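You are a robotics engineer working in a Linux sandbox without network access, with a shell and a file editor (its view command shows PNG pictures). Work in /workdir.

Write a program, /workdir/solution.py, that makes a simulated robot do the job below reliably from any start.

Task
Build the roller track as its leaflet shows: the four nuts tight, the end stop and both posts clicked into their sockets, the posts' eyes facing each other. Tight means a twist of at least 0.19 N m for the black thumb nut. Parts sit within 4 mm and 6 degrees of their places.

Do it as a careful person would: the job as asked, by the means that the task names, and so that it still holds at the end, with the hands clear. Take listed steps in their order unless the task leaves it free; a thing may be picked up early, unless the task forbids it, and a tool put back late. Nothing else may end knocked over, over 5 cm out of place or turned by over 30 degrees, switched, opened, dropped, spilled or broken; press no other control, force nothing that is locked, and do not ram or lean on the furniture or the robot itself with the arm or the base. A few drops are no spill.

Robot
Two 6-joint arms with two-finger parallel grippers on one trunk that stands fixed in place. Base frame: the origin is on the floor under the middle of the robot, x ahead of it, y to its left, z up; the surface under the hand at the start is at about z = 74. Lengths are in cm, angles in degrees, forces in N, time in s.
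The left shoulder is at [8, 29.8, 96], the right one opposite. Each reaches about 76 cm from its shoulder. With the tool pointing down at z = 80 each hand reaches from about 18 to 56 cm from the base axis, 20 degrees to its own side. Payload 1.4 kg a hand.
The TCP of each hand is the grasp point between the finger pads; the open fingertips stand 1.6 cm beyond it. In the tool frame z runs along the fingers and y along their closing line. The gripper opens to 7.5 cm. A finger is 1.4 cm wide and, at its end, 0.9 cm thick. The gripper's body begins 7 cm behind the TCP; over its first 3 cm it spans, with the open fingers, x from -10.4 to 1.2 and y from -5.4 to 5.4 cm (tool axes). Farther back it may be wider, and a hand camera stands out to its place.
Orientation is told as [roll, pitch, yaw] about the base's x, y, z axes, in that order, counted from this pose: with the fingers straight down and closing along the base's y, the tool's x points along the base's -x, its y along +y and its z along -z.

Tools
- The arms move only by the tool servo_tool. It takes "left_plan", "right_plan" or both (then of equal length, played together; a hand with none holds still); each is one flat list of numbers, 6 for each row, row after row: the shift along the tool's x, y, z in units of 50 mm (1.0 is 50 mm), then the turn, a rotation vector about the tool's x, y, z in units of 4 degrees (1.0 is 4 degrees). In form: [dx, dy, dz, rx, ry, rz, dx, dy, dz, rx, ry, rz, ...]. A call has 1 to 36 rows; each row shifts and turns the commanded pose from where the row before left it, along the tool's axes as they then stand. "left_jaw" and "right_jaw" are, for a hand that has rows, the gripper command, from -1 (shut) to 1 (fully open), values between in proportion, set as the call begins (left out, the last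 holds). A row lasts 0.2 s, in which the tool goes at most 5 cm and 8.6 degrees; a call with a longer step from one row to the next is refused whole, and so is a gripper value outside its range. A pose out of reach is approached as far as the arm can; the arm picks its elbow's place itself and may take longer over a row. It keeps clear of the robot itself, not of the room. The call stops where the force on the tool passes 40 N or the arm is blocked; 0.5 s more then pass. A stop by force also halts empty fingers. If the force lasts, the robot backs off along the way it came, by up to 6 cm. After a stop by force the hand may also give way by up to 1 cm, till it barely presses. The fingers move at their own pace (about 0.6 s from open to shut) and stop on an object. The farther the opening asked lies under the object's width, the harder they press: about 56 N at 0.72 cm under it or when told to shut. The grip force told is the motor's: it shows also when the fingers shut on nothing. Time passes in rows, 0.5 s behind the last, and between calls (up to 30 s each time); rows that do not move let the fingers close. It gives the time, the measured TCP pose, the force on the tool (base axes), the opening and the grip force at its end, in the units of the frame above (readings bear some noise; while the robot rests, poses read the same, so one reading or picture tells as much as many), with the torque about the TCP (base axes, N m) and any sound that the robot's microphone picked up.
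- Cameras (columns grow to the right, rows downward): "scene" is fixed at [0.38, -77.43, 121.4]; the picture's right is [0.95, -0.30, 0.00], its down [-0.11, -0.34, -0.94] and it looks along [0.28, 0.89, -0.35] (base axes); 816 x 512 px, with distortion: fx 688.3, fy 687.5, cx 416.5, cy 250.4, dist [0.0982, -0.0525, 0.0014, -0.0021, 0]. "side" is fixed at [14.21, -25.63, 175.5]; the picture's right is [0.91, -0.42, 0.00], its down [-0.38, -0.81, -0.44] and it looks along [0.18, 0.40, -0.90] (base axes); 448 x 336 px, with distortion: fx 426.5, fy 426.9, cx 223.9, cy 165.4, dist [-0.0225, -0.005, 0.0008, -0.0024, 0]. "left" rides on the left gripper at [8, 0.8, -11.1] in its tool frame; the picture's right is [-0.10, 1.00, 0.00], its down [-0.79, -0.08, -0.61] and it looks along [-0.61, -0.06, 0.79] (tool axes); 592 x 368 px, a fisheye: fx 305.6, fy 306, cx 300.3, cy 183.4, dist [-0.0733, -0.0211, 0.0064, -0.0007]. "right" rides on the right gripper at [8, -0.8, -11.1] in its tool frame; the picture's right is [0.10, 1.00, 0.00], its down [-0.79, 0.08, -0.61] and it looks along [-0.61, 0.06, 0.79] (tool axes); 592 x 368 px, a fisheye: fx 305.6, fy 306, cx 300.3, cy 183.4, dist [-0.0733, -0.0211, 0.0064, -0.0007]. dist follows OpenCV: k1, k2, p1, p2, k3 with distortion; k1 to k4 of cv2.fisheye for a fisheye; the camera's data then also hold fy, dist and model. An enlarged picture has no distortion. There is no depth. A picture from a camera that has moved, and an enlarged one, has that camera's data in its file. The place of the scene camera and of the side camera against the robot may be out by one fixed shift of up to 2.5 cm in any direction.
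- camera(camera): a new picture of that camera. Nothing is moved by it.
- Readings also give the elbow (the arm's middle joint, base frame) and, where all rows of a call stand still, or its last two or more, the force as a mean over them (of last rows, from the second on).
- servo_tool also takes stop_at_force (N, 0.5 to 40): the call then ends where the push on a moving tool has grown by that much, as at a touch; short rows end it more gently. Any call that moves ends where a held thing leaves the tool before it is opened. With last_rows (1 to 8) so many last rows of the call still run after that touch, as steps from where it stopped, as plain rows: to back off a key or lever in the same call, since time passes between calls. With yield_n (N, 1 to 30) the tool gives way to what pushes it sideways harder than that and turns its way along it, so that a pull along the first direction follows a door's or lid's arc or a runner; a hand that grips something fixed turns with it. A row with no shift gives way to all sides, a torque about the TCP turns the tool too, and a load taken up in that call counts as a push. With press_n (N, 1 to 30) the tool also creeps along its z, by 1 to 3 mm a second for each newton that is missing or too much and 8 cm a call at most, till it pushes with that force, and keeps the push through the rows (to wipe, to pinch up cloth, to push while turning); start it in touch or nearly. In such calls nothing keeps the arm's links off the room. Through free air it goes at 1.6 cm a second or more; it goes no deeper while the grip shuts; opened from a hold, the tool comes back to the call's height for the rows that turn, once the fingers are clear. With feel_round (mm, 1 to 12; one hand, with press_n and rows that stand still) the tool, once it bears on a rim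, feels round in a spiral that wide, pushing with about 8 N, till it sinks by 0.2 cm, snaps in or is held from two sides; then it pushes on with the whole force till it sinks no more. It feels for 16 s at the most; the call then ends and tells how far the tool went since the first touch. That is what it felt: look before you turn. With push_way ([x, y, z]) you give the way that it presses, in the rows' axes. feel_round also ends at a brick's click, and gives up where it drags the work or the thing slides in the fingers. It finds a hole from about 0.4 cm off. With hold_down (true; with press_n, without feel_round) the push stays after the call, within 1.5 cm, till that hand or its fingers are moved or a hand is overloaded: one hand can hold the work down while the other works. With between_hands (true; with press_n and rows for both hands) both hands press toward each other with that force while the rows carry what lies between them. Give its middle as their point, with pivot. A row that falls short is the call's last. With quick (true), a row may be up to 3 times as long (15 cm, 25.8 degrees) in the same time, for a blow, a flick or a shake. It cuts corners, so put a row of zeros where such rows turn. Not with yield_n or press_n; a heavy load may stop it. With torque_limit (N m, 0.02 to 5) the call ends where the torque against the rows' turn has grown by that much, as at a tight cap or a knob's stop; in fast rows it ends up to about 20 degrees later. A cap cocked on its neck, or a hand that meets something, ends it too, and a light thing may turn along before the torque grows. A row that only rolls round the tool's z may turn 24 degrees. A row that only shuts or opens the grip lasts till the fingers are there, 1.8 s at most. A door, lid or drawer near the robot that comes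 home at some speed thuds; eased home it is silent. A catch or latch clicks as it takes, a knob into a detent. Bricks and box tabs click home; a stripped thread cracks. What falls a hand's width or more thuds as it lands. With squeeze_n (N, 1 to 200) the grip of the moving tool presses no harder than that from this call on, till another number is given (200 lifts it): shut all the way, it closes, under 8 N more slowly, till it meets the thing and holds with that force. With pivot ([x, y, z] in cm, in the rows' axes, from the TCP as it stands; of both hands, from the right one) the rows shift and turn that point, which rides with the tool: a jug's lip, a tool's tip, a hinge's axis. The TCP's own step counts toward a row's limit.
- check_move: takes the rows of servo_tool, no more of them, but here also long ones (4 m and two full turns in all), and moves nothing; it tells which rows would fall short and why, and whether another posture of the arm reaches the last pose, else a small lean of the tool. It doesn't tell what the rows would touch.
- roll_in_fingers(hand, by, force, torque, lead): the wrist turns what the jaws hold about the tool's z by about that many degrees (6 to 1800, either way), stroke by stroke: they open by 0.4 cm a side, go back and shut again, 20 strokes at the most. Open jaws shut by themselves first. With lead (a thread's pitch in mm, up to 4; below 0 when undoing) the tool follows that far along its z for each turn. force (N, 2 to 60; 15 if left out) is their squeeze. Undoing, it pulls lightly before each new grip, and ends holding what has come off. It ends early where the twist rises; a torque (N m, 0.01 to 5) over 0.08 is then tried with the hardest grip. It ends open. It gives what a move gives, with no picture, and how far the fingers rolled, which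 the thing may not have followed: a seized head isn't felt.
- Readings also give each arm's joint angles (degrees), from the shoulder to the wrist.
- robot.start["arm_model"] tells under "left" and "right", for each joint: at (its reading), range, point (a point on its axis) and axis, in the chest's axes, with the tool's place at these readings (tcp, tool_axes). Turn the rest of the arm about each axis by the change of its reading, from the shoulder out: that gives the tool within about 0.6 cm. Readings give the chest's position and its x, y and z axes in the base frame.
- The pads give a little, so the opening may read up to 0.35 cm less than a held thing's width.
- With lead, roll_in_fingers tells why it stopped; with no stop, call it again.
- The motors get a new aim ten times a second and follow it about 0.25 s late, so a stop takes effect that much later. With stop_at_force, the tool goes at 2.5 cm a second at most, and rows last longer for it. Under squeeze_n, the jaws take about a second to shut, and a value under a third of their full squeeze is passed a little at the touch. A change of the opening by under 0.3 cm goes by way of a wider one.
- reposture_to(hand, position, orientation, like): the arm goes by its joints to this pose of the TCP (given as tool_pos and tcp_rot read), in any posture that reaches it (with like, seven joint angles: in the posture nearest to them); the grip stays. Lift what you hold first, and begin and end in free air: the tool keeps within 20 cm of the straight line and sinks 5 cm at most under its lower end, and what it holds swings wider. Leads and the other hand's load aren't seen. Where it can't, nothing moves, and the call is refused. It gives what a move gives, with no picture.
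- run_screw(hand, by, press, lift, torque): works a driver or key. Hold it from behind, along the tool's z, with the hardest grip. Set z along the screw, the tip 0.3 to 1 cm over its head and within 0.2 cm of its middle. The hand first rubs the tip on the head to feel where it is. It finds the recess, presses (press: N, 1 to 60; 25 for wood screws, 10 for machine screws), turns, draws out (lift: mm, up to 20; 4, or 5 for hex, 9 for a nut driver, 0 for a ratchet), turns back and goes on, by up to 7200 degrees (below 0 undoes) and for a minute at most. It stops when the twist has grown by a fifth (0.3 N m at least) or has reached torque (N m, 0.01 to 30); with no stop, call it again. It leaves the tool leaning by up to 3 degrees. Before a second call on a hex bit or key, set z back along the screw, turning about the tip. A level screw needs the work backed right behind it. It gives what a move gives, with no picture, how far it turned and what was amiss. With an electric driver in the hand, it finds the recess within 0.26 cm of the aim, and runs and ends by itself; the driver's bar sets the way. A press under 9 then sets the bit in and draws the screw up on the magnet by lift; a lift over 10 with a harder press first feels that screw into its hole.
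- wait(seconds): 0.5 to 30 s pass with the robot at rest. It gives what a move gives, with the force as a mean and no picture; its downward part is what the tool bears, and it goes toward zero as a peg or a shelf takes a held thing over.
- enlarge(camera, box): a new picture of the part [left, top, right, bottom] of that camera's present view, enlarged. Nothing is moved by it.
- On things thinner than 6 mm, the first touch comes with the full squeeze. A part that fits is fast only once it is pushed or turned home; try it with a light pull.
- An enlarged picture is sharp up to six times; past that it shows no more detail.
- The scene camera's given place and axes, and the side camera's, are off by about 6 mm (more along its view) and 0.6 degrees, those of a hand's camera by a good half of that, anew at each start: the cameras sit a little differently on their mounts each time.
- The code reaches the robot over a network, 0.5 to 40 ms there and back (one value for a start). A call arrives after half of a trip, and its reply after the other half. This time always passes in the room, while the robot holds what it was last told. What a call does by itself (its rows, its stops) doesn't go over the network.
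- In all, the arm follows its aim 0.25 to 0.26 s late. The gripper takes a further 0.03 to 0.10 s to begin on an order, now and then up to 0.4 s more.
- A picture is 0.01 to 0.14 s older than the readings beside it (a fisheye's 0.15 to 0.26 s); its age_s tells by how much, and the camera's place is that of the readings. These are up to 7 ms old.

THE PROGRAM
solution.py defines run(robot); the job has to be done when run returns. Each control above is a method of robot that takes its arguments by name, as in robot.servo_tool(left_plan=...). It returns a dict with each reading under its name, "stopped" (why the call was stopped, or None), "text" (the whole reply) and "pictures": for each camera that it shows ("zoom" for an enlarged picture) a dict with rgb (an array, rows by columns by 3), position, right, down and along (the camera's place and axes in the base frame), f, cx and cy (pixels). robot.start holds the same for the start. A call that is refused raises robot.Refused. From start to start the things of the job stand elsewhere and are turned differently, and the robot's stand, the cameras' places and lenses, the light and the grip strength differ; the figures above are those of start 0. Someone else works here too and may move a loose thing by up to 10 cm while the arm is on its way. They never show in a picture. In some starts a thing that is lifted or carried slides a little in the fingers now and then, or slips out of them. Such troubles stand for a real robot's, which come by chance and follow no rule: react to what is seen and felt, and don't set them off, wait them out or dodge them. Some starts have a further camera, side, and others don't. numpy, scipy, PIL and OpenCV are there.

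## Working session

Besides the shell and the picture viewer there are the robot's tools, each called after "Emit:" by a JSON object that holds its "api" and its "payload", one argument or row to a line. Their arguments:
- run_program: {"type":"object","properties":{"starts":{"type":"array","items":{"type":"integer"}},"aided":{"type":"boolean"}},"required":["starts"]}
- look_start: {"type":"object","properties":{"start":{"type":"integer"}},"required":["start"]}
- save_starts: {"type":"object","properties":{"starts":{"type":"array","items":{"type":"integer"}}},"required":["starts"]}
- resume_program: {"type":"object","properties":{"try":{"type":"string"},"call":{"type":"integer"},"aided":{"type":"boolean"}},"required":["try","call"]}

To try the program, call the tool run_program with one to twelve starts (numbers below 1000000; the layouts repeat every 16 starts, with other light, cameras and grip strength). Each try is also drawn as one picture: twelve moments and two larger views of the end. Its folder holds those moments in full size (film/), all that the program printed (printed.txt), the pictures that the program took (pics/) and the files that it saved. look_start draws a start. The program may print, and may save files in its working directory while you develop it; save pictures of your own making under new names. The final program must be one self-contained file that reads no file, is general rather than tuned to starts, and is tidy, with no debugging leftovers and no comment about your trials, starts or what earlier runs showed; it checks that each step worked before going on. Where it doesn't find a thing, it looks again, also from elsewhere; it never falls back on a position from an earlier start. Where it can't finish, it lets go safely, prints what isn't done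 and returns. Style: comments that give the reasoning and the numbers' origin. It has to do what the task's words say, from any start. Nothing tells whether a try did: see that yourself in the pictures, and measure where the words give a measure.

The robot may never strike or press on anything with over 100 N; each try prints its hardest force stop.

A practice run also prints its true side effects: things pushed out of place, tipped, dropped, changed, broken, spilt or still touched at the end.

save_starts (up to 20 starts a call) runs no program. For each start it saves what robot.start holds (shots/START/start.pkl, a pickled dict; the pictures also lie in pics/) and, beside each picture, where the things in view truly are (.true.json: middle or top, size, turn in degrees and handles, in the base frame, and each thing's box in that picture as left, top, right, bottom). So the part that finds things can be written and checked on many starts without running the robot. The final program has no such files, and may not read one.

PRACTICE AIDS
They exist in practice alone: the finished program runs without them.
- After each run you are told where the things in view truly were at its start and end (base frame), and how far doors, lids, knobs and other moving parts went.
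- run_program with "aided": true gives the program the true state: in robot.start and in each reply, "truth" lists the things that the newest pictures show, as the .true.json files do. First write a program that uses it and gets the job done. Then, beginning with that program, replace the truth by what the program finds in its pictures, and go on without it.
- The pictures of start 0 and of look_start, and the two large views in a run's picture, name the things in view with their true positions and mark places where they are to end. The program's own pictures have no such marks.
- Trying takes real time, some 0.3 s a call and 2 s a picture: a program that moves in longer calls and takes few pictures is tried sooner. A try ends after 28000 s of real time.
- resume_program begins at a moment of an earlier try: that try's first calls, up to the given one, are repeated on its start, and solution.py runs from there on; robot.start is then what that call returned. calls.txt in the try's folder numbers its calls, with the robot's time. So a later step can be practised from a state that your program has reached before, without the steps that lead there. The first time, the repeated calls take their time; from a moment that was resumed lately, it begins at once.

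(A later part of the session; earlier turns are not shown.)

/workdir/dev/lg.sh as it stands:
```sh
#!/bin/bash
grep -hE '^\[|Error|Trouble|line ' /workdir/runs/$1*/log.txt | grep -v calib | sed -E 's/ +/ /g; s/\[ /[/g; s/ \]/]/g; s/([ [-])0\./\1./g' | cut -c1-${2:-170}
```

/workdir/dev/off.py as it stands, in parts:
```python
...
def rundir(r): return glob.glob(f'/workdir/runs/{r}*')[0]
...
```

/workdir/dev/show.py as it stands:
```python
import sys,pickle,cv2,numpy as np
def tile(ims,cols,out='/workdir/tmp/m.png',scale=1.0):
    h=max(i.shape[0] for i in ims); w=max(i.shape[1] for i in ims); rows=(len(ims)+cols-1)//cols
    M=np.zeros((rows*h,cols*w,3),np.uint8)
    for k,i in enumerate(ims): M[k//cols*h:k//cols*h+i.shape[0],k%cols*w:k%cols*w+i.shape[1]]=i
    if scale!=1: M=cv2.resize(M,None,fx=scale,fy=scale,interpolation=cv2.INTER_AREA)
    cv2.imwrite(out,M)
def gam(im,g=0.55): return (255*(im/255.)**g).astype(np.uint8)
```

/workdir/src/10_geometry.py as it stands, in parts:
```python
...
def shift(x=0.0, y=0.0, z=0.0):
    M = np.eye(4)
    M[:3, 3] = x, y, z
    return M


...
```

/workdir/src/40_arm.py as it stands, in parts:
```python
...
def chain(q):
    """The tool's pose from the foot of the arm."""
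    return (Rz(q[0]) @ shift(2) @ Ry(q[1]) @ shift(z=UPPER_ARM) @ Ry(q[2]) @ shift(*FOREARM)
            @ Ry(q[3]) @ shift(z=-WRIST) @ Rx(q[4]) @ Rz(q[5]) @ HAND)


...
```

Emit:
{"api": "run_program", "payload": {
  "starts": [32,35,33,36,37,42,43,46]
}}

```text
start 32: the program ran to its end; ended at 351 s after 163 calls; force stops 0; side effects: none; picture: runs/027_start32/film.png
truly, at the start (base frame, cm): track bed middle [31.3, 27.6, 77.9], turned -95.0 degrees; notched side plate middle [50.4, 30.7, 77.1], turned -111.0 degrees; guide rail middle [50.0, -5.5, 74.6], turned -90.0 degrees; notched side plate middle [55.3, 28.8, 77.1], turned -111.0 degrees; guide rail middle [57.3, 5.8, 74.6], turned -96.0 degrees; track roller middle [29.3, 6.5, 76.0], turned -90.0 degrees; track roller middle [29.3, 2.9, 76.0], turned -90.0 degrees; track roller middle [29.3, -0.7, 76.0], turned -90.0 degrees; track roller middle [29.3, -4.3, 76.0], turned -90.0 degrees; track roller middle [29.3, -7.9, 76.0], turned -90.0 degrees; black thumb nut middle [39.8, 8.9, 74.7], turned 82.0 degrees; black thumb nut middle [39.9, -10.7, 74.7], turned -100.0 degrees; black thumb nut middle [21.8, -5.5, 74.7], turned -131.0 degrees; black thumb nut middle [42.1, -16.2, 74.7], turned -91.0 degrees; light sender middle [45.4, 6.0, 78.2], turned 102.0 degrees; reflector post middle [43.0, -2.4, 78.2], turned -102.0 degrees
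truly, at the end (base frame, cm): track bed middle [31.3, 27.6, 77.9], turned -95.0 degrees; notched side plate middle [50.4, 30.7, 77.1], turned -111.0 degrees; guide rail middle [50.0, -5.5, 74.6], turned -90.0 degrees; notched side plate middle [55.3, 28.8, 77.1], turned -111.0 degrees; guide rail middle [34.8, 27.3, 80.2], turned 85.0 degrees; track roller middle [29.3, 6.5, 76.0], turned -90.0 degrees; track roller middle [29.3, 2.9, 76.0], turned -90.0 degrees; track roller middle [29.3, -0.7, 76.0], turned -90.0 degrees; track roller middle [29.3, -4.3, 76.0], turned -90.0 degrees; track roller middle [29.3, -7.9, 76.0], turned -90.0 degrees; black thumb nut middle [33.9, 16.5, 81.5], turned -73.0 degrees; black thumb nut middle [39.9, -10.7, 74.7], turned -100.0 degrees; black thumb nut middle [21.8, -5.5, 74.7], turned -131.0 degrees; black thumb nut middle [42.1, -16.2, 74.7], turned -91.0 degrees; light sender middle [45.4, 6.0, 78.2], turned 102.0 degrees; reflector post middle [43.0, -2.4, 78.2], turned -102.0 degrees

start 35: the program ran to its end; ended at 327 s after 152 calls; force stops 0; side effects: none; picture: runs/027_start35/film.png
truly, at the start (base frame, cm): track bed middle [34.3, 36.5, 77.9], turned 91.0 degrees; notched side plate middle [50.2, 37.5, 77.1], turned -108.0 degrees; guide rail middle [50.5, -10.6, 74.6], turned -2.0 degrees; notched side plate middle [55.1, 35.9, 77.1], turned -108.0 degrees; guide rail middle [54.7, 6.8, 74.6], turned 120.0 degrees; track roller middle [29.8, 12.2, 76.0], turned -93.0 degrees; track roller middle [29.7, 8.6, 76.0], turned -93.0 degrees; track roller middle [29.5, 5.0, 76.0], turned -93.0 degrees; track roller middle [29.3, 1.4, 76.0], turned -93.0 degrees; track roller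 middle [29.2, -2.2, 76.0], turned -93.0 degrees; black thumb nut middle [58.4, 21.6, 74.7], turned 124.0 degrees; black thumb nut middle [20.4, 5.2, 74.7], turned -171.0 degrees; black thumb nut middle [22.4, 22.5, 74.7], turned -41.0 degrees; black thumb nut middle [22.5, -11.8, 74.7], turned -129.0 degrees; light sender middle [32.5, 19.0, 78.2], turned -160.0 degrees; reflector post middle [44.0, 20.0, 78.2], turned -4.0 degrees
truly, at the end (base frame, cm): track bed middle [34.3, 36.5, 77.9], turned 91.0 degrees; notched side plate middle [50.2, 37.5, 77.1], turned -108.0 degrees; guide rail middle [50.5, -10.6, 74.6], turned -2.0 degrees; notched side plate middle [55.1, 35.9, 77.1], turned -108.0 degrees; guide rail middle [30.7, 36.3, 80.2], turned -89.0 degrees; track roller middle [29.8, 12.2, 76.0], turned -93.0 degrees; track roller middle [29.7, 8.6, 76.0], turned -93.0 degrees; track roller middle [29.5, 5.0, 76.0], turned -93.0 degrees; track roller middle [29.3, 1.4, 76.0], turned -93.0 degrees; track roller middle [29.2, -2.2, 76.0], turned -93.0 degrees; black thumb nut middle [58.4, 21.6, 74.7], turned 124.0 degrees; black thumb nut middle [20.4, 5.2, 74.7], turned -171.0 degrees; black thumb nut middle [30.4, 47.2, 81.5], turned -76.0 degrees; black thumb nut middle [22.5, -11.8, 74.7], turned -129.0 degrees; light sender middle [32.5, 19.0, 78.2], turned -160.0 degrees; reflector post middle [44.0, 20.0, 78.2], turned -4.0 degrees

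start 33: the program ran to its end; ended at 570 s after 314 calls; force stops 0; side effects: none; picture: runs/027_start33/film.png
truly, at the start (base frame, cm): track bed middle [43.9, 29.2, 77.9], turned -93.0 degrees; notched side plate middle [57.0, 21.1, 77.1], turned -91.0 degrees; guide rail middle [61.7, -4.5, 74.6], turned -91.0 degrees; notched side plate middle [62.2, 21.0, 77.1], turned -91.0 degrees; guide rail middle [67.2, -9.8, 74.6], turned -94.0 degrees; track roller middle [38.8, 2.6, 76.0], turned -83.0 degrees; track roller middle [39.2, -1.0, 76.0], turned -83.0 degrees; track roller middle [39.7, -4.5, 76.0], turned -83.0 degrees; track roller middle [40.1, -8.1, 76.0], turned -83.0 degrees; track roller middle [40.5, -11.7, 76.0], turned -83.0 degrees; black thumb nut middle [41.1, 11.1, 74.7], turned -69.0 degrees; black thumb nut middle [48.2, -11.5, 74.7], turned 85.0 degrees; black thumb nut middle [55.5, -16.3, 74.7], turned 92.0 degrees; black thumb nut middle [57.5, 2.1, 74.7], turned -31.0 degrees; light sender middle [48.3, -4.7, 78.2], turned 26.0 degrees; reflector post middle [68.8, 32.7, 78.2], turned 125.0 degrees
truly, at the end (base frame, cm): track bed middle [43.9, 29.2, 77.9], turned -93.0 degrees; notched side plate middle [57.0, 21.1, 77.1], turned -91.0 degrees; guide rail middle [47.4, 29.1, 80.2], turned 87.0 degrees; notched side plate middle [62.2, 21.0, 77.1], turned -91.0 degrees; guide rail middle [40.3, 29.5, 80.2], turned -93.0 degrees; track roller middle [38.8, 2.6, 76.0], turned -83.0 degrees; track roller middle [39.2, -1.0, 76.0], turned -83.0 degrees; track roller middle [39.7, -4.5, 76.0], turned -83.0 degrees; track roller middle [40.1, -8.1, 76.0], turned -83.0 degrees; track roller middle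 [40.5, -11.7, 76.0], turned -83.0 degrees; black thumb nut middle [41.1, 11.1, 74.7], turned -69.0 degrees; black thumb nut middle [48.2, -11.5, 74.7], turned 85.0 degrees; black thumb nut middle [55.5, -16.3, 74.7], turned 92.0 degrees; black thumb nut middle [57.5, 2.1, 74.7], turned -31.0 degrees; light sender middle [37.8, 29.6, 79.2], turned -93.0 degrees; reflector post middle [50.1, 28.9, 79.2], turned -93.0 degrees
Trouble: the rail has moved
Trouble: the rail has moved
Trouble: the rail has moved

start 36: the program ran to its end; ended at 314 s after 202 calls; force stops 0; side effects: none; picture: runs/027_start36/film.png
truly, at the start (base frame, cm): track bed middle [44.6, 27.1, 77.9], turned -90.0 degrees; notched side plate middle [59.2, 30.0, 77.1], turned -92.0 degrees; guide rail middle [62.9, 1.6, 74.6], turned -85.0 degrees; notched side plate middle [64.4, 29.8, 77.1], turned -92.0 degrees; guide rail middle [67.2, 1.0, 74.6], turned -90.0 degrees; track roller middle [42.4, 5.8, 76.0], turned -96.0 degrees; track roller middle [42.1, 2.2, 76.0], turned -96.0 degrees; track roller middle [41.7, -1.3, 76.0], turned -96.0 degrees; track roller middle [41.4, -4.9, 76.0], turned -96.0 degrees; track roller middle [41.0, -8.5, 76.0], turned -96.0 degrees; black thumb nut middle [32.0, 19.3, 74.7], turned 167.0 degrees; black thumb nut middle [31.9, -9.8, 74.7], turned -114.0 degrees; black thumb nut middle [55.5, 8.7, 74.7], turned -49.0 degrees; black thumb nut middle [45.4, -14.8, 74.7], turned -33.0 degrees; light sender middle [53.6, -7.6, 78.2], turned -113.0 degrees; reflector post middle [35.8, -14.8, 78.2], turned 65.0 degrees
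truly, at the end (base frame, cm): track bed middle [44.6, 27.1, 77.9], turned -90.0 degrees; notched side plate middle [59.2, 30.0, 77.1], turned -92.0 degrees; guide rail middle [48.2, 27.0, 80.2], turned 90.0 degrees; notched side plate middle [64.4, 29.8, 77.1], turned -92.0 degrees; guide rail middle [41.0, 27.1, 80.2], turned 90.0 degrees; track roller middle [42.4, 5.8, 76.0], turned -96.0 degrees; track roller middle [42.1, 2.2, 76.0], turned -96.0 degrees; track roller middle [41.7, -1.3, 76.0], turned -96.0 degrees; track roller middle [41.4, -4.9, 76.0], turned -96.0 degrees; track roller middle [41.0, -8.5, 76.0], turned -96.0 degrees; black thumb nut middle [32.0, 19.3, 74.7], turned 167.0 degrees; black thumb nut middle [31.9, -9.8, 74.7], turned -114.0 degrees; black thumb nut middle [55.5, 8.7, 74.7], turned -49.0 degrees; black thumb nut middle [45.4, -14.8, 74.7], turned -33.0 degrees; light sender middle [38.5, 27.1, 79.2], turned -90.0 degrees; reflector post middle [50.8, 27.0, 79.2], turned -90.0 degrees

start 37: the program ran to its end; ended at 262 s after 163 calls; force stops 0; side effects: none; picture: runs/027_start37/film.png
truly, at the start (base frame, cm): track bed middle [43.3, 34.0, 77.9], turned -81.0 degrees; notched side plate middle [56.8, 24.9, 77.1], turned -93.0 degrees; guide rail middle [59.7, 0.3, 74.6], turned -74.0 degrees; notched side plate middle [62.0, 24.6, 77.1], turned -93.0 degrees; guide rail middle [68.0, 13.3, 74.6], turned 97.0 degrees; track roller middle [39.3, 6.4, 76.0], turned -90.0 degrees; track roller middle [39.3, 2.8, 76.0], turned -90.0 degrees; track roller middle [39.3, -0.8, 76.0], turned -90.0 degrees; track roller middle [39.3, -4.4, 76.0], turned -90.0 degrees; track roller middle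 [39.3, -8.0, 76.0], turned -90.0 degrees; black thumb nut middle [34.1, 13.2, 74.7], turned 100.0 degrees; black thumb nut middle [50.5, -14.1, 74.7], turned -140.0 degrees; black thumb nut middle [40.3, 12.3, 74.7], turned 126.0 degrees; black thumb nut middle [31.7, 5.0, 74.7], turned 135.0 degrees; light sender middle [48.5, -8.9, 78.2], turned -15.0 degrees; reflector post middle [67.1, -7.9, 78.2], turned -155.0 degrees
truly, at the end (base frame, cm): track bed middle [43.3, 34.0, 77.9], turned -81.0 degrees; notched side plate middle [56.8, 24.9, 77.1], turned -93.0 degrees; guide rail middle [46.8, 34.5, 80.2], turned -81.0 degrees; notched side plate middle [62.0, 24.6, 77.1], turned -93.0 degrees; guide rail middle [68.0, 13.3, 74.6], turned 97.0 degrees; track roller middle [39.3, 6.4, 76.0], turned -90.0 degrees; track roller middle [39.3, 2.8, 76.0], turned -90.0 degrees; track roller middle [39.3, -0.8, 76.0], turned -90.0 degrees; track roller middle [39.3, -4.4, 76.0], turned -90.0 degrees; track roller middle [39.3, -8.0, 76.0], turned -90.0 degrees; black thumb nut middle [34.1, 13.2, 74.7], turned 100.0 degrees; black thumb nut middle [50.5, -14.1, 74.7], turned -140.0 degrees; black thumb nut middle [40.3, 12.3, 74.7], turned 126.0 degrees; black thumb nut middle [31.7, 5.0, 74.7], turned 135.0 degrees; light sender middle [37.3, 33.1, 79.2], turned -81.0 degrees; reflector post middle [49.4, 34.9, 79.2], turned -81.0 degrees
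Trouble: no grasp brings a rail to its seat
Trouble: no grasp brings a rail to its seat
Trouble: no grasp brings a rail to its seat
Trouble: no grasp brings a rail to its seat
Trouble: no grasp brings a rail to its seat

start 42: the program ran to its end; ended at 357 s after 220 calls; force stops 0; side effects: none; picture: runs/027_start42/film.png
truly, at the start (base frame, cm): track bed middle [35.5, 19.5, 77.9], turned -89.0 degrees; notched side plate middle [53.3, 30.4, 77.1], turned -107.0 degrees; guide rail middle [57.4, -4.0, 74.6], turned -90.0 degrees; notched side plate middle [58.2, 28.9, 77.1], turned -107.0 degrees; guide rail middle [61.9, 0.1, 74.6], turned -91.0 degrees; track roller middle [35.7, 0.5, 76.0], turned -98.0 degrees; track roller middle [35.2, -3.0, 76.0], turned -98.0 degrees; track roller middle [34.7, -6.6, 76.0], turned -98.0 degrees; track roller middle [34.1, -10.2, 76.0], turned -98.0 degrees; track roller middle [33.6, -13.7, 76.0], turned -98.0 degrees; black thumb nut middle [44.8, 0.9, 74.7], turned -87.0 degrees; black thumb nut middle [46.7, -9.8, 74.7], turned -63.0 degrees; black thumb nut middle [53.4, 15.5, 74.7], turned -101.0 degrees; black thumb nut middle [52.1, -3.9, 74.7], turned 174.0 degrees; light sender middle [53.0, -9.9, 78.2], turned 68.0 degrees; reflector post middle [49.7, 0.8, 78.2], turned -98.0 degrees
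truly, at the end (base frame, cm): track bed middle [35.5, 19.5, 77.9], turned -89.0 degrees; notched side plate middle [53.3, 30.4, 77.1], turned -107.0 degrees; guide rail middle [39.0, 19.6, 80.2], turned 91.0 degrees; notched side plate middle [58.2, 28.9, 77.1], turned -107.0 degrees; guide rail middle [31.8, 19.5, 80.2], turned -89.0 degrees; track roller middle [35.7, 0.5, 76.0], turned -98.0 degrees; track roller middle [35.2, -3.0, 76.0], turned -98.0 degrees; track roller middle [34.7, -6.6, 76.0], turned -98.0 degrees; track roller middle [34.1, -10.2, 76.0], turned -98.0 degrees; track roller middle [33.6, -13.7, 76.0], turned -98.0 degrees; black thumb nut middle [44.8, 0.9, 74.7], turned -87.0 degrees; black thumb nut middle [46.7, -9.8, 74.7], turned -63.0 degrees; black thumb nut middle [53.4, 15.5, 74.7], turned -101.0 degrees; black thumb nut middle [52.1, -3.9, 74.7], turned 174.0 degrees; light sender middle [29.3, 19.4, 79.2], turned -90.0 degrees; reflector post middle [41.6, 19.6, 79.2], turned -89.0 degrees
Trouble: the rail does not show where it was

start 43: the program ran to its end; ended at 324 s after 195 calls; force stops 0; side effects: none; picture: runs/027_start43/film.png
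truly, at the start (base frame, cm): track bed middle [37.7, 10.5, 77.9], turned -97.0 degrees; notched side plate middle [52.9, 11.8, 77.1], turned -89.0 degrees; guide rail middle [57.8, -12.6, 74.6], turned -84.0 degrees; notched side plate middle [58.1, 11.9, 77.1], turned -89.0 degrees; guide rail middle [63.7, -16.7, 74.6], turned -88.0 degrees; track roller middle [34.0, -9.2, 76.0], turned -94.0 degrees; track roller middle [33.7, -12.8, 76.0], turned -94.0 degrees; track roller middle [33.5, -16.4, 76.0], turned -94.0 degrees; track roller middle [33.2, -20.0, 76.0], turned -94.0 degrees; track roller middle [33.0, -23.6, 76.0], turned -94.0 degrees; black thumb nut middle [42.9, -8.0, 74.7], turned 29.0 degrees; black thumb nut middle [30.2, -29.2, 74.7], turned 10.0 degrees; black thumb nut middle [43.1, -24.3, 74.7], turned -7.0 degrees; black thumb nut middle [49.7, -8.3, 74.7], turned -119.0 degrees; light sender middle [39.3, -30.2, 78.2], turned -88.0 degrees; reflector post middle [63.3, 15.0, 78.2], turned -144.0 degrees
truly, at the end (base frame, cm): track bed middle [37.7, 10.5, 77.9], turned -97.0 degrees; notched side plate middle [52.9, 11.8, 77.1], turned -89.0 degrees; guide rail middle [41.3, 10.2, 80.2], turned -96.0 degrees; notched side plate middle [58.1, 11.9, 77.1], turned -89.0 degrees; guide rail middle [34.2, 11.0, 80.2], turned -97.0 degrees; track roller middle [34.0, -9.2, 76.0], turned -94.0 degrees; track roller middle [33.7, -12.8, 76.0], turned -94.0 degrees; track roller middle [33.4, -16.4, 76.0], turned -94.0 degrees; track roller middle [33.2, -20.0, 76.0], turned -94.0 degrees; track roller middle [33.0, -23.6, 76.0], turned -94.0 degrees; black thumb nut middle [42.9, -8.0, 74.7], turned 29.0 degrees; black thumb nut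 middle [30.2, -29.2, 74.7], turned 10.0 degrees; black thumb nut middle [43.1, -24.3, 74.7], turned -7.0 degrees; black thumb nut middle [49.7, -8.3, 74.7], turned -119.0 degrees; light sender middle [31.6, 11.2, 79.2], turned -96.0 degrees; reflector post middle [43.9, 9.8, 79.2], turned -97.0 degrees
Trouble: the rail has moved
Trouble: the stop slipped out of the fingers
Trouble: no grasp brings a stop to its seat
Trouble: no grasp brings a stop to its seat
Trouble: no grasp brings a stop to its seat
Trouble: no grasp brings a stop to its seat
Trouble: no grasp brings a stop to its seat

start 46: the program ran to its end; ended at 336 s after 221 calls; force stops 0; side effects: none; picture: runs/027_start46/film.png
truly, at the start (base frame, cm): track bed middle [43.9, 24.3, 77.9], turned -89.0 degrees; notched side plate middle [56.4, 27.2, 77.1], turned -94.0 degrees; guide rail middle [59.6, -3.0, 74.6], turned -90.0 degrees; notched side plate middle [61.5, 26.8, 77.1], turned -94.0 degrees; guide rail middle [66.0, -0.2, 74.6], turned -83.0 degrees; track roller middle [39.3, 6.5, 76.0], turned -90.0 degrees; track roller middle [39.3, 2.9, 76.0], turned -90.0 degrees; track roller middle [39.3, -0.7, 76.0], turned -90.0 degrees; track roller middle [39.3, -4.3, 76.0], turned -90.0 degrees; track roller middle [39.3, -7.9, 76.0], turned -90.0 degrees; black thumb nut middle [57.3, 13.1, 74.7], turned -77.0 degrees; black thumb nut middle [39.7, -13.6, 74.7], turned -155.0 degrees; black thumb nut middle [47.3, -11.8, 74.7], turned -28.0 degrees; black thumb nut middle [54.6, 5.4, 74.7], turned -145.0 degrees; light sender middle [66.9, 36.2, 78.2], turned -24.0 degrees; reflector post middle [47.1, -4.4, 78.2], turned -9.0 degrees
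truly, at the end (base frame, cm): track bed middle [43.9, 24.3, 77.9], turned -89.0 degrees; notched side plate middle [56.4, 27.2, 77.1], turned -94.0 degrees; guide rail middle [47.5, 24.5, 80.2], turned 91.0 degrees; notched side plate middle [61.5, 26.8, 77.1], turned -94.0 degrees; guide rail middle [40.3, 24.3, 80.2], turned -89.0 degrees; track roller middle [39.3, 6.5, 76.0], turned -90.0 degrees; track roller middle [39.3, 2.9, 76.0], turned -90.0 degrees; track roller middle [39.3, -0.7, 76.0], turned -90.0 degrees; track roller middle [39.3, -4.3, 76.0], turned -90.0 degrees; track roller middle [39.3, -7.9, 76.0], turned -90.0 degrees; black thumb nut middle [57.3, 13.1, 74.7], turned -77.0 degrees; black thumb nut middle [39.7, -13.6, 74.7], turned -155.0 degrees; black thumb nut middle [47.3, -11.8, 74.7], turned -28.0 degrees; black thumb nut middle [54.6, 5.4, 74.7], turned -145.0 degrees; light sender middle [37.7, 24.2, 79.2], turned -89.0 degrees; reflector post middle [50.0, 24.4, 79.2], turned -89.0 degrees
```

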